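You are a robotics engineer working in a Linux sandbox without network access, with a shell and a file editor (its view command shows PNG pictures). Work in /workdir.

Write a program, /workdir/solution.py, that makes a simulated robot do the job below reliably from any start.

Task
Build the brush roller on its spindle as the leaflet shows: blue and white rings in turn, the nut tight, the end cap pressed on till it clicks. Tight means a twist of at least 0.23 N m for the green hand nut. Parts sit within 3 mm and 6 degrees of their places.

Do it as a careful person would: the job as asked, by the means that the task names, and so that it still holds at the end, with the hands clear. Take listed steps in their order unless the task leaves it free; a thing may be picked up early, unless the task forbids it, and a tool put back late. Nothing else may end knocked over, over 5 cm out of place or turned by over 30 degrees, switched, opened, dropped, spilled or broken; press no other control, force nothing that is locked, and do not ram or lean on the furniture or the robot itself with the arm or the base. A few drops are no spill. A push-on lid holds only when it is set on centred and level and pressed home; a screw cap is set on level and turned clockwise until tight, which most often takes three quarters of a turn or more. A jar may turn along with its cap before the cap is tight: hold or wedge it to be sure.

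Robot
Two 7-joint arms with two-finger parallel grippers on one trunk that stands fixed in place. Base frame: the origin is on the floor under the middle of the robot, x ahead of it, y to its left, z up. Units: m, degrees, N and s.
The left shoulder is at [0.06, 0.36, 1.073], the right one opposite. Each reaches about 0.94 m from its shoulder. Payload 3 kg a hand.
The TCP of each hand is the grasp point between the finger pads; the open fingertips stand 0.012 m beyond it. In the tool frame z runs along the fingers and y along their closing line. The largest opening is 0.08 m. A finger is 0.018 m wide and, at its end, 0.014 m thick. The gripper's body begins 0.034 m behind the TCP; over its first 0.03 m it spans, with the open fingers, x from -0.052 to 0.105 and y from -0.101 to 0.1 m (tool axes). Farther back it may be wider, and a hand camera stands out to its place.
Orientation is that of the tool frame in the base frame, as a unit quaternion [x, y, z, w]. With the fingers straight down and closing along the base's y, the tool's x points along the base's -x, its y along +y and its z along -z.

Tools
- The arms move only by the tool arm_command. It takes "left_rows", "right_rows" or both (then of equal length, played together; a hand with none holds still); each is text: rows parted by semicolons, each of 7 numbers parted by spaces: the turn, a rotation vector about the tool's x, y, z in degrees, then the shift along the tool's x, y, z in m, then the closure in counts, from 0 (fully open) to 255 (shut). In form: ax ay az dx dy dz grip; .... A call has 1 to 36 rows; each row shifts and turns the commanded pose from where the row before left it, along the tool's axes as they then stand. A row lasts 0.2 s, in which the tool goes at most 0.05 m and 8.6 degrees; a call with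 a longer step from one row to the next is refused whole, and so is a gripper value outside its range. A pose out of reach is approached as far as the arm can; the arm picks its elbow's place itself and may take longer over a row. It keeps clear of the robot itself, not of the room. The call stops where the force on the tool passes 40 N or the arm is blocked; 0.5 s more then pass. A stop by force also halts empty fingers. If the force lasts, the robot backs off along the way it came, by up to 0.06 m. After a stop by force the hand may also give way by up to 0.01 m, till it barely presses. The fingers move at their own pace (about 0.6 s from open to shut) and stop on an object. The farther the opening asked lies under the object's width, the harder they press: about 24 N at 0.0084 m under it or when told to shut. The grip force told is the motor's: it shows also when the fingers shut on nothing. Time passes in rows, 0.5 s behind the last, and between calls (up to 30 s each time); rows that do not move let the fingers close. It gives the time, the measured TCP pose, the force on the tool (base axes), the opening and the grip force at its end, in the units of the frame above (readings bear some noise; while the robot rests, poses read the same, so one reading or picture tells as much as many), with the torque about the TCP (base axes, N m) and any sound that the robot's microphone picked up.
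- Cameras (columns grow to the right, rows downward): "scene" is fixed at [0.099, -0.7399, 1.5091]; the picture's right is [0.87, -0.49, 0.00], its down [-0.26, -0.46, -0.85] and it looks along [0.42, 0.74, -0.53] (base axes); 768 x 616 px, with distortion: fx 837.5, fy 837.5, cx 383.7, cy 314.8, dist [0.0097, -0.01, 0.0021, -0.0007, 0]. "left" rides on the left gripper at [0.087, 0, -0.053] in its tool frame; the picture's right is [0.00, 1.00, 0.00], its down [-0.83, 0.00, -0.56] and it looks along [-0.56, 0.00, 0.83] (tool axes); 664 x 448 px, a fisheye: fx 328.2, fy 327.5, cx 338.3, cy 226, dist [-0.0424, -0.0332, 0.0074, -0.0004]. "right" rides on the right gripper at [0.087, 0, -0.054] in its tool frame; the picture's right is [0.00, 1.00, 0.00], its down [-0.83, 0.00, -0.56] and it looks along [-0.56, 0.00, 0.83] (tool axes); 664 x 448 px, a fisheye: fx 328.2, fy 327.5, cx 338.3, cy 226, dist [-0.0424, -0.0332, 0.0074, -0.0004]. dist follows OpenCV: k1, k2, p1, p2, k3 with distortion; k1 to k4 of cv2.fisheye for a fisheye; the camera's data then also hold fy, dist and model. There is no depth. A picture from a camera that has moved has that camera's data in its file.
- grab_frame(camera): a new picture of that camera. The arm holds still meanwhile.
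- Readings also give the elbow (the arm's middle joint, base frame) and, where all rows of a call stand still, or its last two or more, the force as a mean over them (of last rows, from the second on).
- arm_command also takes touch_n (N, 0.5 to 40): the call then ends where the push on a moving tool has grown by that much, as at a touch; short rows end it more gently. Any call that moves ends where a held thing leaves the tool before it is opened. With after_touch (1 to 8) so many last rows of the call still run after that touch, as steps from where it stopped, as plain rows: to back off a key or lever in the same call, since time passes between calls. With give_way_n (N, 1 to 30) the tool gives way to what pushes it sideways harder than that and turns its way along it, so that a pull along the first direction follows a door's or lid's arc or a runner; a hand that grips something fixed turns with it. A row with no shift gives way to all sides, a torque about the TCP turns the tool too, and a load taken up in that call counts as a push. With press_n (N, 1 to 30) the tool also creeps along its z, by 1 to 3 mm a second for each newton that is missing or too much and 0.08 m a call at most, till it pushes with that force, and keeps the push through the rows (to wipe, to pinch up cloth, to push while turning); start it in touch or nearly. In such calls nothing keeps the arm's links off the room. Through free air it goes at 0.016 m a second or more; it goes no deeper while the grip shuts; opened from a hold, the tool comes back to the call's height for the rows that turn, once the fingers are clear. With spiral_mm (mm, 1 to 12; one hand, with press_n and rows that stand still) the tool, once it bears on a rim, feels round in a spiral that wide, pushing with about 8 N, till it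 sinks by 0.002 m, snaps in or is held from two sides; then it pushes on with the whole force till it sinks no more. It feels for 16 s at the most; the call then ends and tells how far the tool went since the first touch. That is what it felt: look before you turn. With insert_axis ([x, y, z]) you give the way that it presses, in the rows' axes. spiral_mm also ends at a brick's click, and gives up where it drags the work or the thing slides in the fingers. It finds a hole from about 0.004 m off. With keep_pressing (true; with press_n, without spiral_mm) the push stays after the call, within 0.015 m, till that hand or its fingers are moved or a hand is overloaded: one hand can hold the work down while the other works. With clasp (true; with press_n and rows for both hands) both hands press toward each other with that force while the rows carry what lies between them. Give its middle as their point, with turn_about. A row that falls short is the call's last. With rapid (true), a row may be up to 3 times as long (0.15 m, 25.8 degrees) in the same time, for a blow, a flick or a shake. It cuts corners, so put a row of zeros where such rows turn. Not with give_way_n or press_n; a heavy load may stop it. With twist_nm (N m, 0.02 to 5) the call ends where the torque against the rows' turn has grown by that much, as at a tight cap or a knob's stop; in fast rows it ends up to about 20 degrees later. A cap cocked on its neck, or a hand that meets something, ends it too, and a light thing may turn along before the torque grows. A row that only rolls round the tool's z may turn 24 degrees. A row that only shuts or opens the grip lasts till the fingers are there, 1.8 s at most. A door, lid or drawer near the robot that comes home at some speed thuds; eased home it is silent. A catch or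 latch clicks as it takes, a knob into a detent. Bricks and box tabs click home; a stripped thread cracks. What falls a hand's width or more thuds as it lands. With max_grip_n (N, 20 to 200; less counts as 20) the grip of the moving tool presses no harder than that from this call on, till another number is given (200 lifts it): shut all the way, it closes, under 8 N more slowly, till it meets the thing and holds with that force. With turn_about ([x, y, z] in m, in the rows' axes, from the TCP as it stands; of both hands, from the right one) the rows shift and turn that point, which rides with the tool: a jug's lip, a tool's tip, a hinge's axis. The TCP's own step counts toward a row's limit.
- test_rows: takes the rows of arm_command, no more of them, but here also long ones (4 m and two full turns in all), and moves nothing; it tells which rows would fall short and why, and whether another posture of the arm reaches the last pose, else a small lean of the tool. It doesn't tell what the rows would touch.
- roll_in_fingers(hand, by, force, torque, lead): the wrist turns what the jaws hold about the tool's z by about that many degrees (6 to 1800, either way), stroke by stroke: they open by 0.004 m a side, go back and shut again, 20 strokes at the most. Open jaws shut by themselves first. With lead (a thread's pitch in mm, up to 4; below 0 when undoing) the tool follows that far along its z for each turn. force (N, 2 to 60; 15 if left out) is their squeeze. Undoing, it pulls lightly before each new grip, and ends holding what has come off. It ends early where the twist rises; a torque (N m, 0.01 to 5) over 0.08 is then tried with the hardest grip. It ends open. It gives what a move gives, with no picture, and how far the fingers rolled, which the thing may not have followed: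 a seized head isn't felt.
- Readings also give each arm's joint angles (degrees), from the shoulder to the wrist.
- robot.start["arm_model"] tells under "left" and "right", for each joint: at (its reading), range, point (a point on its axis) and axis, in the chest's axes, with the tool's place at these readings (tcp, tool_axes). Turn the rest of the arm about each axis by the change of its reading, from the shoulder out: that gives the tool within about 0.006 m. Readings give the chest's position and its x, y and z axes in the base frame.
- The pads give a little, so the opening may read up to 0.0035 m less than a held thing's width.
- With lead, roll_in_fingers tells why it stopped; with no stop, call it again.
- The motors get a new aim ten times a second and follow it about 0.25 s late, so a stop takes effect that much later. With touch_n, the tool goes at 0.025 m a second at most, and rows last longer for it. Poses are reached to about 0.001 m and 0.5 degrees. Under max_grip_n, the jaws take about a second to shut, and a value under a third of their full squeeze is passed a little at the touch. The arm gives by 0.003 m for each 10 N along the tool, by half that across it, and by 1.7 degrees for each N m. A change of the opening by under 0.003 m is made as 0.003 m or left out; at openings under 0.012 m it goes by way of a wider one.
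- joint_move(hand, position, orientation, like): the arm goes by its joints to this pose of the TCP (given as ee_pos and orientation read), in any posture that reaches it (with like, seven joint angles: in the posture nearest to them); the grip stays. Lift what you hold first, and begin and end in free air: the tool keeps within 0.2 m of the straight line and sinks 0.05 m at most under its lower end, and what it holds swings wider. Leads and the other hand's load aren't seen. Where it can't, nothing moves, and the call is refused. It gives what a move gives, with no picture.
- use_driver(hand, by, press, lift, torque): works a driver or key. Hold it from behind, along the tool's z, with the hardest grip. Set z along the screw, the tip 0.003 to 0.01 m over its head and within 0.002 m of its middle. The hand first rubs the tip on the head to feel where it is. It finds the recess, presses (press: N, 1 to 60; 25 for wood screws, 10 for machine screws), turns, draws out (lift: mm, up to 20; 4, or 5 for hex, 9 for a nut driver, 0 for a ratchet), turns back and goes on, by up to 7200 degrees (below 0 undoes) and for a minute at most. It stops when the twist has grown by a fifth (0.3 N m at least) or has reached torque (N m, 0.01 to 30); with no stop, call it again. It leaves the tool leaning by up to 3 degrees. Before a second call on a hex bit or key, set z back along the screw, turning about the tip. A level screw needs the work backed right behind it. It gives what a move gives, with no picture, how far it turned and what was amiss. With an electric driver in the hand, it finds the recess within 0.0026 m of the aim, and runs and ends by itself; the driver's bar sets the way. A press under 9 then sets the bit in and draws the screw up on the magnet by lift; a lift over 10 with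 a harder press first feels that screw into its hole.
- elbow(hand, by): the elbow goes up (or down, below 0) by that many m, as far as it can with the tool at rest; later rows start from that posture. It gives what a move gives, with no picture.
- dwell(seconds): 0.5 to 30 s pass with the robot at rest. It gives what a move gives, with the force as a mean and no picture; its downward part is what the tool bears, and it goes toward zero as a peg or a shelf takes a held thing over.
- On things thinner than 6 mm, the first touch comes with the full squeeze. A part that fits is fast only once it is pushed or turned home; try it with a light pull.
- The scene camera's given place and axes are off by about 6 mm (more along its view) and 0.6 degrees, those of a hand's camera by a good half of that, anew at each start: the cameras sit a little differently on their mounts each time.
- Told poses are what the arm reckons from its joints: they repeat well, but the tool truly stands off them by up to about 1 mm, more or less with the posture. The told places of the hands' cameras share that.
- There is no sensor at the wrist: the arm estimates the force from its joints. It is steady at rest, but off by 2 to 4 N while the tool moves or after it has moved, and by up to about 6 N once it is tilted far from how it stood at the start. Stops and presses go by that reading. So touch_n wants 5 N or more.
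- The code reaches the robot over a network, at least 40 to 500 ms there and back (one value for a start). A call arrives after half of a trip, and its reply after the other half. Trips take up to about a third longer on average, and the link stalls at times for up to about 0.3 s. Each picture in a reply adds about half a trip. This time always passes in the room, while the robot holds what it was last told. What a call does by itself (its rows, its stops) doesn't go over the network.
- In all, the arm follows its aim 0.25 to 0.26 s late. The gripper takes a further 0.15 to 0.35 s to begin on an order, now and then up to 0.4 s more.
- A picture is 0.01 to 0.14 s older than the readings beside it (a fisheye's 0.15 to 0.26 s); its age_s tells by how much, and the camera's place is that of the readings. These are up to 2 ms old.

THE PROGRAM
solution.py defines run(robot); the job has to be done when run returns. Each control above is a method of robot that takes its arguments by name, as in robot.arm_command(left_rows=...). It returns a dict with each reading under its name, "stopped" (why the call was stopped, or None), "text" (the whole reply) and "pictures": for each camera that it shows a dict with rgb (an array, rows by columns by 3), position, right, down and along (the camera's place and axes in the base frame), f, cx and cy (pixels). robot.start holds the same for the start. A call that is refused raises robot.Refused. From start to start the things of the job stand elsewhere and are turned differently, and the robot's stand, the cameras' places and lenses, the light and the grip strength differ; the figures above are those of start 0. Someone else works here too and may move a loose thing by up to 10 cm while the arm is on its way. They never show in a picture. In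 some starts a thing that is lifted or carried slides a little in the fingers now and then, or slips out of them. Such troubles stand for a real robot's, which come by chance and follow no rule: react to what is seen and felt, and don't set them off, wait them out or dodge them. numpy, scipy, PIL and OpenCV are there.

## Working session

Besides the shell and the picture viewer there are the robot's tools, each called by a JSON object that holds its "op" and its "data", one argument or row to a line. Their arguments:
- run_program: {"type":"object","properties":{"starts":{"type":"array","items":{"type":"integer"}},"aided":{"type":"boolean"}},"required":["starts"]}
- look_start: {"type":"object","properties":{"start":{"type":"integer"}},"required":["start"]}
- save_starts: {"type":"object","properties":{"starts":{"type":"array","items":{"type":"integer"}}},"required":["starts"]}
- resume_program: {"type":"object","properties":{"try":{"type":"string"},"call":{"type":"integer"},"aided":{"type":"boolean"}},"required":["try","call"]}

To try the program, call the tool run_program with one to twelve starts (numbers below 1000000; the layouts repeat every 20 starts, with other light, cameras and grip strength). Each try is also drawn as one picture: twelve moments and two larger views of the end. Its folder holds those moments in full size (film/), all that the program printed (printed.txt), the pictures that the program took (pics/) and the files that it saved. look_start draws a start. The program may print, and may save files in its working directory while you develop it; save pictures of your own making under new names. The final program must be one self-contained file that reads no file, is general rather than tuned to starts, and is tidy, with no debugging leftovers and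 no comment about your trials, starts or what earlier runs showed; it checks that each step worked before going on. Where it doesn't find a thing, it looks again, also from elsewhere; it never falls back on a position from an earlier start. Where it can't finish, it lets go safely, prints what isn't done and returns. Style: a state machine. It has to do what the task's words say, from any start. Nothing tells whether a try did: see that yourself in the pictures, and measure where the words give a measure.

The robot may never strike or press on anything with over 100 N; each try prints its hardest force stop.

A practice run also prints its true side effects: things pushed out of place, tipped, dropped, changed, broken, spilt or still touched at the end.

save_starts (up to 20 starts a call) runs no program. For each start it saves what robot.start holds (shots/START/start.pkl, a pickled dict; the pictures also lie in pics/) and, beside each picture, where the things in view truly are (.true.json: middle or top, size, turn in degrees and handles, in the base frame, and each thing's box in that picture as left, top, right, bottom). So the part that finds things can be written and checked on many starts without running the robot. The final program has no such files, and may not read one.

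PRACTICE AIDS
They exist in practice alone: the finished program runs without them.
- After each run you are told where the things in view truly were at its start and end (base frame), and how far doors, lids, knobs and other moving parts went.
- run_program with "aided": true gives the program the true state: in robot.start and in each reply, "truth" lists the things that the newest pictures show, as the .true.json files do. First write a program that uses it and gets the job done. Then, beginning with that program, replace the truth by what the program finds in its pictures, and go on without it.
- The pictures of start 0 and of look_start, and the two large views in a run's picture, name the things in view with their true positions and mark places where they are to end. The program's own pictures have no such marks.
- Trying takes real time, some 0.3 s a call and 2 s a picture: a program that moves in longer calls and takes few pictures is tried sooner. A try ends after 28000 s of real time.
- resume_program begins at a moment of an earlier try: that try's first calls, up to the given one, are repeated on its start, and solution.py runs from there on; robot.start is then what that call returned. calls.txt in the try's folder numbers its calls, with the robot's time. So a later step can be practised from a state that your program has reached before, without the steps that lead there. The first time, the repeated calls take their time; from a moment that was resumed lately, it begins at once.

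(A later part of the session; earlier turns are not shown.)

{"op": "run_program", "data": {
  "starts": [1,11,12],
  "aided": true
}}

```text
start 1: the program crashed; ended at 148 s after 132 calls; force stops 0; side effects: none; picture: runs/007_start1/film.png
truly, at the start (base frame, m): yellow drive cog middle [0.466, 0.154, 0.746], turned -175.0 degrees; stiff blue brush ring middle [0.628, 0.368, 0.757], turned -80.0 degrees; orange spacer middle [0.697, 0.372, 0.753], turned 149.0 degrees; soft white brush ring middle [0.552, -0.09, 0.758], turned -90.0 degrees; orange spacer middle [0.467, 0.331, 0.746], turned 145.0 degrees; stiff blue brush ring middle [0.668, 0.139, 0.758], turned -174.0 degrees; orange spacer middle [0.752, -0.148, 0.756], turned -99.0 degrees; soft white brush ring middle [0.552, -0.175, 0.758], turned -90.0 degrees; orange spacer middle [0.7, -0.165, 0.756], turned -25.0 degrees; stiff blue brush ring middle [0.654, 0.259, 0.758], turned 77.0 degrees; black guard disc middle [0.599, -0.253, 0.754], turned 73.0 degrees; brass bush middle [0.527, 0.14, 0.756], turned 60.0 degrees; green hand nut middle [0.653, -0.075, 0.757], turned -80.0 degrees; red end cap middle [0.766, -0.009, 0.757], turned 104.0 degrees; spindle stand middle [0.64, 0.035, 0.861], turned -90.0 degrees; scrubber roller kit board middle [0.64, 0.035, 0.745], turned -90.0 degrees
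truly, at the end (base frame, m): yellow drive cog middle [0.64, 0.035, 0.792], turned 150.0 degrees; stiff blue brush ring middle [0.64, 0.035, 0.806], turned -150.0 degrees; orange spacer middle [0.697, 0.372, 0.753], turned 149.0 degrees; soft white brush ring middle [0.552, -0.09, 0.758], turned -90.0 degrees; orange spacer middle [0.467, 0.331, 0.746], turned 145.0 degrees; stiff blue brush ring middle [0.668, 0.139, 0.758], turned -174.0 degrees; orange spacer middle [0.752, -0.148, 0.756], turned -99.0 degrees; soft white brush ring middle [0.552, -0.175, 0.758], turned -90.0 degrees; orange spacer middle [0.7, -0.165, 0.756], turned -25.0 degrees; stiff blue brush ring middle [0.654, 0.259, 0.758], turned 77.0 degrees; black guard disc middle [0.599, -0.253, 0.754], turned 73.0 degrees; brass bush middle [0.527, 0.14, 0.756], turned 60.0 degrees; green hand nut middle [0.653, -0.075, 0.757], turned -80.0 degrees; red end cap middle [0.766, -0.009, 0.757], turned 104.0 degrees; teal work t-shirt middle [0.861, 0.494, 0.786], its own corners (two of the hem, then the upper outer ends) [[0.904, 0.593, 0.742], [0.885, 0.561, 0.741], [0.821, 0.591, 0.77], [0.835, 0.59, 0.744]], the middle of its top edge [0.839, 0.435, 0.819], 12% lying open; roller leaflet middle [0.946, 0.13, 0.873], turned -94.0 degrees
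Traceback (most recent call last):
  File "solution.py", line 623, in run
    now=min((p for p in loose(robot.truth) if p.kind==k),key=lambda p:np.linalg.norm(p.centre-part.centre),default=part)
                        ~~~~~^^^^^^^^^^^^^
  File "solution.py", line 610, in loose
    def loose(T): return [part_from(t,r) for t in T if 'tilt' in t and 'stand' not in t['name'] and 'board' not in t['name'] and np.hypot(*(np.array(t['centre'])-r.stand.foot)[:2])>0.01]
                          ~~~~~~~~~^^^^^
  File "solution.py", line 590, in part_from
    return Part(kind(t['name']),c,ax)
                ~~~~^^^^^^^^^^^
  File "solution.py", line 584, in kind
    def kind(n): return [k for k in SHAPES if k in n.replace('brush','')][0]
                        ~~~~~~~~~~~~~~~~~~~~~~~~~~~~~~~~~~~~~~~~~~~~~~~~~^^^
IndexError: list index out of range

start 11: the program crashed; ended at 225 s after 212 calls; force stops 0; side effects: none; picture: runs/007_start11/film.png
truly, at the start (base frame, m): yellow drive cog middle [0.479, 0.348, 0.751], turned 1.0 degrees; stiff blue brush ring middle [0.683, 0.358, 0.758], turned 171.0 degrees; orange spacer middle [0.514, 0.281, 0.756], turned -44.0 degrees; soft white brush ring middle [0.687, -0.249, 0.758], turned -139.0 degrees; orange spacer middle [0.76, 0.135, 0.756], turned 68.0 degrees; stiff blue brush ring middle [0.758, 0.269, 0.758], turned 177.0 degrees; orange spacer middle [0.73, -0.139, 0.756], turned 70.0 degrees; soft white brush ring middle [0.568, -0.123, 0.758], turned 32.0 degrees; orange spacer middle [0.544, 0.0, 0.756], turned 31.0 degrees; stiff blue brush ring middle [0.676, 0.268, 0.758], turned -5.0 degrees; black guard disc middle [0.658, -0.104, 0.754], turned 16.0 degrees; brass bush middle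 [0.551, 0.166, 0.756], turned 53.0 degrees; green hand nut middle [0.76, 0.039, 0.757], turned 148.0 degrees; red end cap middle [0.789, -0.11, 0.747], turned 129.0 degrees; spindle stand middle [0.64, 0.035, 0.861], turned -90.0 degrees; scrubber roller kit board middle [0.64, 0.035, 0.745], turned -90.0 degrees
truly, at the end (base frame, m): yellow drive cog middle [0.639, 0.035, 0.792], turned -30.0 degrees; stiff blue brush ring middle [0.639, 0.035, 0.806], turned 150.0 degrees; orange spacer middle [0.64, 0.035, 0.82], turned -90.0 degrees; soft white brush ring middle [0.64, 0.036, 0.834], turned -90.0 degrees; orange spacer middle [0.76, 0.135, 0.756], turned 68.0 degrees; stiff blue brush ring middle [0.758, 0.269, 0.758], turned 177.0 degrees; orange spacer middle [0.73, -0.139, 0.756], turned 70.0 degrees; soft white brush ring middle [0.568, -0.123, 0.758], turned 32.0 degrees; orange spacer middle [0.544, 0.0, 0.756], turned 31.0 degrees; stiff blue brush ring middle [0.676, 0.268, 0.758], turned -5.0 degrees; black guard disc middle [0.658, -0.104, 0.754], turned 16.0 degrees; brass bush middle [0.551, 0.166, 0.756], turned 53.0 degrees; green hand nut middle [0.76, 0.039, 0.757], turned 148.0 degrees; red end cap middle [0.789, -0.11, 0.747], turned 129.0 degrees; spindle stand middle [0.64, 0.035, 0.861], turned -90.0 degrees; roller leaflet middle [0.94, 0.086, 0.873], turned -95.0 degrees
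Traceback (most recent call last):
  File "solution.py", line 623, in run
    now=min((p for p in loose(robot.truth) if p.kind==k),key=lambda p:np.linalg.norm(p.centre-part.centre),default=part)
                        ~~~~~^^^^^^^^^^^^^
  File "solution.py", line 610, in loose
    def loose(T): return [part_from(t,r) for t in T if 'tilt' in t and 'stand' not in t['name'] and 'board' not in t['name'] and np.hypot(*(np.array(t['centre'])-r.stand.foot)[:2])>0.01]
                          ~~~~~~~~~^^^^^
  File "solution.py", line 590, in part_from
    return Part(kind(t['name']),c,ax)
                ~~~~^^^^^^^^^^^
  File "solution.py", line 584, in kind
    def kind(n): return [k for k in SHAPES if k in n.replace('brush','')][0]
                        ~~~~~~~~~~~~~~~~~~~~~~~~~~~~~~~~~~~~~~~~~~~~~~~~~^^^
IndexError: list index out of range

start 12: the program crashed; ended at 371 s after 302 calls; force stops 0; side effects: br disc2 is still touched; picture: runs/007_start12/film.png
truly, at the start (base frame, m): yellow drive cog middle [0.658, 0.086, 0.756], turned 163.0 degrees; stiff blue brush ring middle [0.48, 0.148, 0.754], turned -163.0 degrees; orange spacer middle [0.57, 0.206, 0.756], turned 77.0 degrees; soft white brush ring middle [0.585, -0.182, 0.758], turned 119.0 degrees; orange spacer middle [0.625, 0.27, 0.754], turned -8.0 degrees; stiff blue brush ring middle [0.764, 0.024, 0.758], turned 102.0 degrees; orange spacer middle [0.756, -0.323, 0.756], turned 174.0 degrees; soft white brush ring middle [0.552, -0.275, 0.758], turned -90.0 degrees; orange spacer middle [0.624, -0.34, 0.756], turned 11.0 degrees; stiff blue brush ring middle [0.722, 0.189, 0.758], turned -121.0 degrees; black guard disc middle [0.683, -0.253, 0.754], turned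 -87.0 degrees; brass bush middle [0.474, 0.026, 0.746], turned 174.0 degrees; green hand nut middle [0.722, -0.162, 0.757], turned 170.0 degrees; red end cap middle [0.773, -0.258, 0.757], turned -80.0 degrees; spindle stand middle [0.64, -0.065, 0.861], turned -90.0 degrees; scrubber roller kit board middle [0.64, -0.065, 0.745], turned -90.0 degrees
truly, at the end (base frame, m): yellow drive cog middle [0.64, -0.065, 0.792], turned 150.0 degrees; stiff blue brush ring middle [0.64, -0.065, 0.806], turned -153.0 degrees; soft white brush ring middle [0.64, -0.065, 0.834], turned 150.0 degrees; orange spacer middle [0.58, 0.125, 0.765], turned 24.0 degrees; stiff blue brush ring middle [0.764, 0.024, 1.058], turned 103.0 degrees; orange spacer middle [0.64, -0.064, 0.848], turned -151.0 degrees; soft white brush ring middle [0.552, -0.275, 0.758], turned -90.0 degrees; orange spacer middle [0.624, -0.34, 0.756], turned 11.0 degrees; stiff blue brush ring middle [0.722, 0.189, 0.758], turned -121.0 degrees; black guard disc middle [0.683, -0.253, 0.754], turned -87.0 degrees; brass bush middle [0.474, 0.026, 0.746], turned 174.0 degrees; green hand nut middle [0.722, -0.162, 0.757], turned 170.0 degrees; red end cap middle [0.773, -0.258, 0.757], turned -80.0 degrees; spindle stand middle [0.64, -0.065, 0.861], turned -90.0 degrees; roller leaflet middle [0.968, -0.102, 0.873], turned -76.0 degrees; scrubber roller kit board middle [0.64, -0.065, 0.745], turned -90.0 degrees
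Traceback (most recent call last):
  File "solution.py", line 639, in run
    _,R,at=best
    ^^^^^^
TypeError: cannot unpack non-iterable NoneType object
```

```bash
cd /workdir; ls; ls dev dev/src runs; wc -l dev/src/*.py dev/*.py
```

```text
dev
pics
runs
shots
solution.py
start0
dev:
base.py
cam.py
data.py
e1.py
e2.py
e3.py
e4.py
e5.py
kin.py
l1.png
l2.png
rec.py
scene_a.png
scene_b.png
scene_c.png
sph.py
src
t_cal.py
t_hard.py
t_plan.py
truth.py
v.png

dev/src:
a_head.py
b_view.py
c_motion.py

runs:
002_start12
003_start0
004_start5
005_start9
006_start20
006_start26
006_start31
006_start37
007_start1
007_start11
007_start12
  137 dev/src/a_head.py
  119 dev/src/b_view.py
  299 dev/src/c_motion.py
   53 dev/base.py
   46 dev/cam.py
   24 dev/data.py
   22 dev/e1.py
   52 dev/e2.py
   29 dev/e3.py
   14 dev/e4.py
   85 dev/e5.py
   33 dev/kin.py
   28 dev/rec.py
   16 dev/sph.py
   26 dev/t_cal.py
   30 dev/t_hard.py
   28 dev/t_plan.py
    8 dev/truth.py
 1049 total
```

```bash
cd /workdir; cat dev/src/a_head.py dev/src/b_view.py
```

```text
"""Builds the brush roller on its spindle.

A state machine: survey the table with the hand cameras, then for each part in the
leaflet's order find it, grasp it, thread it on the spindle, fasten it and check it.
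Lengths are metres, angles degrees, poses are in the robot's base frame.
"""
from collections import namedtuple
from dataclasses import dataclass, field, replace

import cv2
import numpy as np
from scipy.optimize import least_squares
from scipy.spatial import cKDTree
from scipy.spatial.transform import Rotation

# ---------------------------------------------------------------- the kit

Shape = namedtuple("Shape", "label radius height bore keyed")
SHAPES = {
    "cog": Shape("yellow drive cog", 0.0255, 0.012, 0.0063, True),
    "blue": Shape("blue brush ring", 0.0275, 0.016, 0.0063, True),
    "white": Shape("white brush ring", 0.0275, 0.016, 0.0063, True),
    "spacer": Shape("orange spacer", 0.0143, 0.012, 0.0076, False),
    "disc": Shape("black guard disc", 0.0275, 0.009, 0.0063, True),
    "bush": Shape("brass bush", 0.012, 0.012, 0.0043, False),
    "nut": Shape("green hand nut", 0.018, 0.015, 0.004, False),
    "cap": Shape("red end cap", 0.0085, 0.015, 0.0, False),
}
ORDER = ("cog", "blue", "spacer", "white", "spacer", "blue", "spacer", "white",
         "spacer", "blue", "disc", "bush", "nut", "cap")

BOARD_HALF = np.array([0.14, 0.33])
BOARD_THICKNESS = 0.010
PLATE_HALF = 0.06
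PLATE_TOP, COLLAR_TOP, SHOULDER, TIP = 0.012, 0.036, 0.187, 0.223  # over the stand's foot
COLLAR_RADIUS, SHAFT_FLATS, STUD_RADIUS = 0.018, 0.006, 0.004

# ---------------------------------------------------------------- the gripper

FINGERTIP, PALM, FINGER_HALF, FINGER_THICKNESS, MAX_OPENING = 0.012, 0.034, 0.009, 0.014, 0.08

UP = np.array([0.0, 0.0, 1.0])
FINGERS_DOWN = np.diag([-1.0, 1.0, -1.0])


# ---------------------------------------------------------------- geometry

def unit(v):
    v = np.asarray(v, float)
    return v / (np.linalg.norm(v, axis=-1, keepdims=True) + 1e-12)


def turn(rotvec):
    return cv2.Rodrigues(np.asarray(rotvec, float).reshape(3, 1))[0]


def rotvec(R):
    return Rotation.from_matrix(R).as_rotvec()


def about_z(degrees):
    return turn(UP * np.radians(degrees))


def swing(a, b):
    """The shortest rotation that takes direction a to direction b."""
    axis = np.cross(a, b)
    if np.linalg.norm(axis) < 1e-9 and a @ b < 0:
        axis = np.cross(a, [0.6, 0.8, 0.1])
    return turn(unit(axis) * np.arccos(np.clip(a @ b, -1, 1)))


def angle(a, b):
    return float(np.degrees(np.arccos(np.clip(unit(a) @ unit(b), -1, 1))))


def wrap(degrees, period=360.0):
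    return (degrees + period / 2) % period - period / 2


def bearing(v):
    return float(np.degrees(np.arctan2(v[1], v[0])))


def pointing_down(yaw, lean=0.0):
    """Tool axes with the fingers down; a positive lean raises the camera's side."""
    return about_z(yaw) @ FINGERS_DOWN @ turn([0, np.radians(lean), 0])


def between(pose_a, pose_b, step, step_degrees):
    """Poses along the straight way from a to b, without a itself."""
    (pa, Ra), (pb, Rb) = pose_a, pose_b
    w = rotvec(Ra.T @ Rb)
    n = int(max(1, np.ceil(np.linalg.norm(pb - pa) / step),
                np.ceil(np.degrees(np.linalg.norm(w)) / step_degrees)))
    return [(pa + (pb - pa) * i / n, Ra @ turn(w * i / n)) for i in range(1, n + 1)]


@dataclass(eq=False)
class Part:
    """A part's pose: the third column of axes is its axis, the first points at a bore's corner."""
    kind: str
    centre: np.ndarray
    axes: np.ndarray = field(default_factory=lambda: np.eye(3))
    quality: float = 0.0

    @property
    def shape(self):
        return SHAPES[self.kind]

    @property
    def axis(self):
        return self.axes[:, 2]

    @property
    def half_rise(self):
        """Half of its extent in height."""
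        upright = abs(self.axis[2])
        return self.shape.height / 2 * upright + self.shape.radius * np.sqrt(max(0, 1 - upright ** 2))

    def seen_from(self, p, R):
        return replace(self, centre=R.T @ (self.centre - p), axes=R.T @ self.axes)

    def carried_to(self, p, R):
        return replace(self, centre=p + R @ self.centre, axes=R @ self.axes)


@dataclass
class Stand:
    """The spindle stand; yaw points at a corner of the hexagonal shaft."""
    foot: np.ndarray
    yaw: float

    def at(self, height):
        return self.foot + UP * height


# ---------------------------------------------------------------- pictures

class View:
    """A hand camera's picture with its fisheye model and its corrected pose."""

    def __init__(self, picture, mount, tool, opening):
        self.rgb = np.asarray(picture["rgb"])
        self.focal = np.array([picture["f"], picture["fy"]], float)
        self.middle = np.array([picture["cx"], picture["cy"]], float)
        self.dist = np.array(picture["dist"], float)
        told = Rotation.from_matrix(np.array([picture["right"], picture["down"], picture["along"]]).T).as_matrix()
        self.told = np.array(picture["position"], float), told
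        self.tool, self.opening = tool, opening
        self.remount(mount)

    def remount(self, mount):
        self.origin = self.told[0] + self.told[1] @ mount[:3]
        self.R = self.told[1] @ turn(mount[3:])

    def _stretch(self, theta):
        t, k = theta * theta, self.dist
        return 1 + t * (k[0] + t * (k[1] + t * (k[2] + t * k[3])))

    def project(self, points):
        q = (points - self.origin) @ self.R
        r = np.hypot(q[..., 0], q[..., 1]) + 1e-12
        theta = np.minimum(np.arctan2(r, q[..., 2]), 1.5)
        return q[..., :2] * (theta * self._stretch(theta) / r)[..., None] * self.focal + self.middle

    def local_rays(self, pixels):
        m = (np.asarray(pixels, float) - self.middle) / self.focal
        bent = np.linalg.norm(m, axis=-1) + 1e-12
        theta = bent
        for _ in range(12):
            theta = bent / self._stretch(theta)
        return np.concatenate([m * (np.sin(theta) / bent)[..., None], np.cos(theta)[..., None]], -1)

    def rays(self, pixels):
        return self.local_rays(pixels) @ self.R.T


    def sees(self, points):
        """Which points fall in the picture, clear of the gripper's own fingers and body."""
        u, v = np.moveaxis(self.project(points), -1, 0)
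        rows, columns = self.rgb.shape[:2]
        inside = (u > 2) & (u < columns - 3) & (v > 2) & (v < rows - 3)
        return inside & self.is_open(unit(points - self.origin))

    def is_open(self, rays):
        """Which rays lie within the lens's circle and pass the gripper."""
        p, R = self.tool
        d, o = rays @ R, (self.origin - p) @ R
        free = rays @ self.R[:, 2] > np.cos(np.radians(53))
        for x in (-FINGER_HALF - 0.003, FINGER_HALF + 0.003):
            at = o + d * ((x - o[0]) / np.minimum(d[..., 0], -1e-6))[..., None]
            out, z = np.abs(at[..., 1]) - self.opening / 2, at[..., 2]
            finger = (z < FINGERTIP + 0.004) & (out > -0.003) & (out < FINGER_THICKNESS + 0.004 + 0.8 * np.maximum(0, -z))
            free &= ~finger & (z > -PALM + 0.008)
        return free

    def open_mask(self):
        rows, columns = self.rgb.shape[:2]
        return self.is_open(self.rays(np.mgrid[0:columns, 0:rows].T))


# ---------------------------------------------------------------- calibrating the cameras

def matched_rays(views):
    """Features seen in two views: the views' numbers and the two rays in the cameras' axes."""
    sift, matcher = cv2.SIFT_create(contrastThreshold=0.02, enable_precise_upscale=True), cv2.BFMatcher()
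    features = []
    for view in views:
        grey = cv2.cvtColor(view.rgb, cv2.COLOR_RGB2GRAY)
        keys, marks = sift.detectAndCompute(grey, cv2.erode(view.open_mask().astype(np.uint8), np.ones((7, 7))))
        features.append((view.local_rays(np.array([key.pt for key in keys]).reshape(-1, 2)), marks))
    pairs = []
    for a, (rays_a, marks_a) in enumerate(features):
        for b, (rays_b, marks_b) in enumerate(features[:a]):
            if min(len(rays_a), len(rays_b)) < 10:
                continue
            normal = unit(np.cross(views[b].origin - views[a].origin, rays_a @ views[a].R.T))
            allowed = np.abs(normal @ views[b].R @ rays_b.T) < 0.04
            for best in matcher.knnMatch(marks_a, marks_b, k=2, mask=allowed.astype(np.uint8)):
                if len(best) == 2 and best[0].distance < min(0.7 * best[1].distance, 260):
                    pairs.append([a, b, *rays_a[best[0].queryIdx], *rays_b[best[0].trainIdx]])
    return np.array(pairs).reshape(-1, 8)


def triangulate(views, pairs):
    """Where the paired rays meet, by what angle they miss each other, and the angle between them."""
    origins, axes = np.array([v.origin for v in views]), np.array([v.R for v in views])
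    a, b = pairs[:, 0].astype(int), pairs[:, 1].astype(int)
    da, db = np.einsum("nij,nj->ni", axes[a], pairs[:, 2:5]), np.einsum("nij,nj->ni", axes[b], pairs[:, 5:8])
    base, normal = origins[b] - origins[a], np.cross(da, db)
    spread = np.linalg.norm(normal, axis=1) + 1e-9
    depth = np.sum(np.cross(base, db) * normal, 1) / spread ** 2
    lever = np.hypot(np.linalg.norm(np.cross(base, da), axis=1), np.linalg.norm(np.cross(base, db), axis=1))
    return origins[a] + da * depth[:, None], np.sum(base * normal, 1) / lever, np.where(depth > 0.05, spread, 0)


def calibrate(views):
    """Finds how a hand's camera truly sits on its mount; also gives the points that it saw."""
    pairs = matched_rays(views)
    pairs = pairs[triangulate(views, pairs)[2] > 0.03]
    usual = np.array([0.003] * 3 + [0.005] * 3)

    def misses(mount):
        for view in views:
            view.remount(mount)
        return np.r_[triangulate(views, pairs)[1] / 0.001, 0.5 * mount / usual]

    mount = np.zeros(6)
    for scale in (6.0, 2.0, 0.8):
        mount = least_squares(misses, mount, loss="cauchy", f_scale=scale, x_scale=usual).x
    fits = np.abs(misses(mount)[:-6]) < 1.5
    points, _, spread = triangulate(views, pairs)
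    return mount, points[fits & (spread > 0.2)]
```

```bash
cd /workdir; cat dev/src/c_motion.py
```

```text
# ---------------------------------------------------------------- the room and the arms

def hand_spheres():
    """Spheres (x, y, z, radius) in the tool frame that cover the gripper's body and the wrist."""
    s = [(0, y, -0.054, 0.021) for y in np.linspace(-0.083, 0.083, 11)]
    s += [(0, y, z, 0.029) for y in np.linspace(-0.076, 0.076, 7) for z in (-0.075, -0.095)]
    s += [(0, y, -0.128, 0.028) for y in (-0.065, 0.065)]
    s += [(-0.041, y, z, 0.015) for y in (-0.01, 0.01) for z in (-0.056, -0.075)]
    s += [(0.09, 0, -0.067, 0.022), (0.065, 0, -0.079, 0.012), (0.044, 0, -0.089, 0.012)]
    s += [(0, 0, z, r) for z, r in ((-0.125, 0.046), (-0.16, 0.048), (-0.2, 0.052), (-0.245, 0.052))]
    return np.array(s, float)


def finger_spheres(opening):
    inner, outer = opening / 2, opening / 2 + FINGER_THICKNESS
    s = [(x, side * y, z, 0) for side in (-1, 1) for x in (-FINGER_HALF, 0, FINGER_HALF)
         for y in (inner, (inner + outer) / 2, outer) for z in (FINGERTIP, 0.003, -0.006)]
    s += [(0, side * (inner + 0.016), -0.022, 0.012) for side in (-1, 1)]
    return np.array(s, float)


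def placed(spheres, p, R):
    return np.c_[spheres[:, :3] @ R.T + p, spheres[:, 3]]


def prism_distance(sideways, above):
    """Signed distance to a body that reaches down for ever, from its distances in plan and height."""
    return np.hypot(np.maximum(sideways, 0), np.maximum(above, 0)) + np.minimum(np.maximum(sideways, above), 0)


def rectangle_distance(points, centre, yaw, half):
    d = np.abs(((points - centre) @ about_z(yaw))[:, :2]) - half
    return prism_distance(d[:, 0], d[:, 1])


class Room:
    """What is known of the table and the things on it."""
    BODY = hand_spheres() + [0, 0, 0, 0.003]

    def __init__(self):
        self.stand = None
        self.board = None  # a Stand too: the middle of its top, and its yaw
        self.parts = []
        self.clutter = None  # tree of points on the leaflet and the towels
        self.stack = COLLAR_TOP

    @property
    def table(self):
        return self.board.foot[2] - BOARD_THICKNESS

    @property
    def safe_height(self):
        return self.stand.foot[2] + TIP + 0.09

    def outside_board(self, points):
        return rectangle_distance(np.atleast_2d(points), self.board.foot, self.board.yaw, BOARD_HALF)

    def floor_under(self, point):
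        if rectangle_distance(point[None], self.stand.foot, self.stand.yaw, PLATE_HALF)[0] < 0:
            return self.stand.foot[2] + PLATE_TOP
        return self.board.foot[2] if self.outside_board(point)[0] < 0 else self.table

    def clearance(self, spheres, ignore=None, spindle=True):
        """Each sphere's room to the surfaces and, with safety margins taken off, to the things."""
        points, radius = spheres[:, :3], spheres[:, 3]
        z, foot = points[:, 2], self.stand.foot
        surfaces = np.minimum(z - self.table, prism_distance(self.outside_board(points) - 0.002, z - self.board.foot[2]))
        plate = rectangle_distance(points, foot, self.stand.yaw, PLATE_HALF)
        surfaces = np.minimum(surfaces, prism_distance(plate - 0.003, z - foot[2] - PLATE_TOP))
        things = np.full(len(points), 1.0)
        if spindle:
            off_axis = np.linalg.norm(points[:, :2] - foot[:2], axis=1)
            things = np.minimum(prism_distance(off_axis - SHAFT_FLATS, z - foot[2] - TIP) - 0.014,
                                prism_distance(off_axis - 0.028, z - foot[2] - self.stack) - 0.006)
        for part in self.parts:
            if part is not ignore:
                sideways = np.linalg.norm(points[:, :2] - part.centre[:2], axis=1) - part.shape.radius
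                things = np.minimum(things, prism_distance(sideways, z - part.centre[2] - part.half_rise) - 0.003)
        if self.clutter is not None:
            things = np.minimum(things, self.clutter.query(points, distance_upper_bound=0.15)[0] - 0.012)
        return surfaces - radius, things - radius

    def hand_clearance(self, p, R, opening, ignore=None):
        surfaces, things = self.clearance(placed(np.vstack([self.BODY, finger_spheres(opening)]), p, R), ignore)
        return surfaces.min(), things.min()


class Arm:
    """The kinematics of one arm; it follows a path as the controller does, with the least joint motion."""
    FOREARM = ((0, 0, 0.055), (0, 0.04, 0.055), (0, 0.08, 0.055), (0.05, 0.085, 0.044), (0.09, 0.08, 0.04),
               (0.13, 0.07, 0.04), (0.17, 0.055, 0.043), (0.21, 0.02, 0.06), (0.26, 0, 0.06), (0.31, 0, 0.06))

    def __init__(self, start, name):
        model = start["arm_model"][name]
        chest, origin = np.array(start["chest axes"]).T, np.array(start["chest position"])
        self.side = 1 if name == "left" else -1
        self.zero = np.radians(model["at"])
        self.limits = np.radians(model["range"])
        self.points = np.array(model["point"]) @ chest.T + origin
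        self.axes = unit(np.array(model["axis"]) @ chest.T)
        self.tool = chest @ model["tcp"] + origin, Rotation.from_matrix(chest @ np.array(model["tool_axes"]).T).as_matrix()
        self.shoulder = self.points[0]

    def forward(self, q):
        R, t = np.eye(3), np.zeros(3)
        points, axes = np.empty((7, 3)), np.empty((7, 3))
        for i in range(7):
            points[i], axes[i] = R @ self.points[i] + t, R @ self.axes[i]
            R = R @ turn(self.axes[i] * (q[i] - self.zero[i]))
            t = points[i] - R @ self.points[i]
        return R @ self.tool[0] + t, R @ self.tool[1], points, axes

    def solve(self, q, p, R, elbow_out=None, rounds=6):
        """Joint angles near q for a pose, None if out of reach; elbow_out leans the elbow away from the trunk."""
        for _ in range(rounds):
            p0, R0, points, axes = self.forward(q)
            J = np.vstack([np.cross(axes, p0 - points).T, axes.T])
            error = np.r_[p - p0, cv2.Rodrigues(R @ R0.T)[0].ravel()]
            if elbow_out is not None:
                J = np.vstack([J, np.r_[np.cross(axes[:3], axes[3])[:, 2], np.zeros(4)]])
                error = np.r_[error, -self.side * np.sin(np.radians(elbow_out)) - axes[3, 2]]
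            if np.abs(error).max() < 1e-3:
                margin = np.radians([8, 8, 8, 16, 8, 8, 10])
                return q if np.all((q > self.limits[:, 0] + margin) & (q < self.limits[:, 1] - margin)) else None
            step = J.T @ np.linalg.solve(J @ J.T + 1e-4 * np.eye(len(J)), error)
            q = q + step * min(1.0, 0.5 / np.abs(step).max())
        return None

    def posture(self, p, R, elbow_out=0.0):
        """The plain elbow-up posture for a pose."""
        if np.linalg.norm(p - R[:, 2] * 0.207 - self.shoulder) > 0.805:
            return None
        q = np.radians([-self.side * bearing(p - self.shoulder), 25, 0, 100, 0, 55, 0])
        _, R0, _, axes = self.forward(q)
        x = swing(R[:, 2], R0[:, 2]) @ R[:, 0]
        roll = np.degrees(np.arctan2(np.cross(R0[:, 0], x) @ axes[6], R0[:, 0] @ x))
        middle = np.degrees(self.limits[6].mean())
        q[6] = np.radians(middle + wrap(roll - middle))
        return self.solve(q, p, R, elbow_out, rounds=25)

    def spheres(self, q):
        _, _, points, axes = self.forward(q)
        back, inward = self.side * axes[4], -self.side * axes[5]
        return np.array([[*(points[4] + back * b + inward * i), r] for b, i, r in self.FOREARM] + [[*points[3], 0.08]])

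    def follow(self, q, poses, room, opening, ignore=None, spindle=True, margin=0.0):
        """The joint angles at the end of a path through the poses, None if it is out of reach or not clear."""
        here = self.forward(q)[:2]
        gripper = np.vstack([room.BODY, finger_spheres(opening)])
        for goal in poses:
            for p, R in between(here, goal, 0.025, 10):
                q = self.solve(q, p, R)
                if q is None:
                    return None
                surfaces, things = room.clearance(np.vstack([placed(gripper, p, R), self.spheres(q)]), ignore, spindle)
                if surfaces.min() < -0.001 or things.min() < margin - 0.001:
                    return None
            here = goal
        return q


class Hand:
    """One arm with its gripper and camera, as the job commands it."""

    def __init__(self, robot, name):
        self.robot, self.name = robot, name
        self.arm = Arm(robot.start, name)
        self.closure = 0
        self.mount = np.zeros(6)  # the camera's shift and turn on its mount
        self.read(robot.start)

    def read(self, reply):
        self.p = np.array(reply[self.name + "_ee_pos"], float)
        self.R = Rotation.from_quat(reply[self.name + "_orientation"]).as_matrix()
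        self.q = np.radians(reply[self.name + "_joint angles"])
        self.width = reply[self.name + "_width"]
        self.force = np.array(reply[self.name + "_force"], float)
        self.moment = np.array(reply[self.name + "_moment"], float)
        self.stopped, self.text = reply.get("stopped"), reply.get("text", "")
        return not self.stopped

    def send(self, rows, **options):
        """Plays rows of six numbers; True if nothing stopped them."""
        for first in range(0, len(rows), 36):
            text = "; ".join(" ".join(f"{v:.6f}" for v in row) + f" {self.closure}" for row in rows[first:first + 36])
            if not self.read(self.robot.arm_command(**{self.name + "_rows": text}, **options)):
                return False
        return True

    def travel(self, poses, step=0.04, step_degrees=7.5, **options):
        rows, (p, R) = [], (self.p, self.R)
        for goal in poses:
            for p1, R1 in between((p, R), goal, step, step_degrees):
                rows.append([*np.degrees(rotvec(R.T @ R1)), *(R.T @ (p1 - p))])
                p, R = p1, R1
        return self.send(rows, **options)

    def move(self, p, R=None, **options):
        return self.travel([(np.asarray(p, float), self.R if R is None else R)], **options)

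    def settle(self, p, R, tolerance=0.0003):
        """Moves to a pose and trims the arm's own error away."""
        for _ in range(4):
            if not self.move(p, R, step=0.02):
                return False
            if np.linalg.norm(self.p - p) < tolerance:
                break
        return True

    def jump(self, p, R, q):
        """Goes by the joints to a pose high over the table, in the posture q."""
        try:
            return self.read(self.robot.joint_move(
                hand=self.name, position=[float(v) for v in p], like=[float(v) for v in np.degrees(q)],
                orientation=[float(v) for v in Rotation.from_matrix(R).as_quat()]))
        except self.robot.Refused:
            return self.move(p, R)

    def set_opening(self, opening):
        self.closure = int(np.clip(round(255 * (1 - opening / MAX_OPENING)), 0, 255))

    def jaws(self, opening, **options):
        self.set_opening(opening)
        return self.send([np.zeros(6)], **options)

    def look(self):
        picture = self.robot.grab_frame(camera=self.name)["pictures"][self.name]
        return View(picture, self.mount, (self.p, self.R), self.width)


Grasp = namedtuple("Grasp", "hand p R opening way q_hover cost")
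Search = namedtuple("Search", "yaw_step leans offsets elbows margin")
PLAIN = Search(10, (0, -8, 10, -15, 20, 30, 40), (0,), (0, 20, 38), 0.0)
WIDE = Search(6, range(-20, 45, 4), (0, -0.5, 0.5, -1, 1), (0, 20, 38, 55, 68, -30, -50, -65), 0.0)
SEARCHES = (PLAIN, WIDE, WIDE._replace(margin=-0.005))
NEAR_LOOK, FAR_LOOK = 0.035, 0.09


def grasp_poses(part, room, search):
    """Tool poses that take the part across its diameter with the hand clear, each with a cost."""
    shape = part.shape
    axis = part.axis if part.axis[2] > 0 else -part.axis
    tilt = swing(UP, axis)
    for lean in search.leans:
        for yaw in range(-180, 180, search.yaw_step):
            R = tilt @ pointing_down(yaw, lean)
            pad = part.centre - R[:, 2] * (FINGERTIP - 0.004)
            tip_height = shape.height / 2 + 0.004 * R[:, 2] @ axis - FINGER_HALF * abs(np.sin(np.radians(lean)))
            for offset in search.offsets:
                aside = offset * (MAX_OPENING / 2 - 0.004 - shape.radius)
                for play, rise in ((0.008, 0.0015), (0.004, 0.0015), (0.008, 0.003), (0.004, 0.0045)):
                    p = pad + axis * (rise - tip_height) + R[:, 1] * aside
                    opening = min(MAX_OPENING, 2 * (shape.radius + play + abs(aside)))
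                    surfaces, things = room.hand_clearance(p, R, opening, part)
                    if surfaces > 0.0005 and things > search.margin:
                        cost = (abs(lean) / (6 if lean < 0 else 10) + angle(-R[:, 2], UP) / 15 + 500 * (0.008 - play)
                                + 700 * (rise - 0.0015) + 200 * max(0, 0.012 - things) + 100 * abs(aside))
                        yield cost, p, R, opening
                        break
                    if things < search.margin - 0.007:
                        break


def way_down(hand, part, room, p, R, opening, q, margin):
    """The hover and the two looking poses over a grasp, with the posture at the hover; None if not clear."""
    axis = part.axis if part.axis[2] > 0 else -part.axis
    near = p + unit(axis + UP) * NEAR_LOOK
    way = [(near, R), (near + UP * (FAR_LOOK - NEAR_LOOK), R)]
    q = hand.arm.follow(q, way, room, opening, part, margin=margin)
    for pull_in in (0.0, 0.04, 0.08) if q is not None else ():
        hover = near + pull_in * unit((hand.arm.shoulder - p) * [1, 1, 0])
        hover[2] = room.safe_height
        q_hover = hand.arm.follow(q, [(hover, R)], room, opening, part, margin=margin)
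        if q_hover is not None:
            return [(hover, R)] + way[::-1], q_hover
    return None


def plan_grasp(part, hands, room, avoid=(), searches=SEARCHES):
    """The easiest grasp with a clear way down to it; avoid lists tool axes that have failed."""
    for search in searches:
        options = []
        for cost, p, R, opening in grasp_poses(part, room, search):
            cost += sum(3 for other in avoid if np.degrees(np.linalg.norm(rotvec(other.T @ R))) < 25)
            for hand in hands:
                across = max(0, -hand.arm.side * (part.centre[1] - room.stand.foot[1]))
                twist = abs(wrap(bearing(-R[:, 0]) - bearing(p - hand.arm.shoulder)))
                options += [(cost + 15 * across + twist / 90 + abs(elbow) / 25, hand, p, R, opening, elbow)
                            for elbow in search.elbows]
        options.sort(key=lambda option: option[0])
        for cost, hand, p, R, opening, elbow in options[:8000]:
            q = hand.arm.posture(p, R, elbow)
            if q is not None and room.clearance(hand.arm.spheres(q))[1].min() > search.margin:
                found = way_down(hand, part, room, p, R, opening, q, search.margin)
                if found:
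                    return Grasp(hand, p, R, opening, *found, cost)
    return None
```

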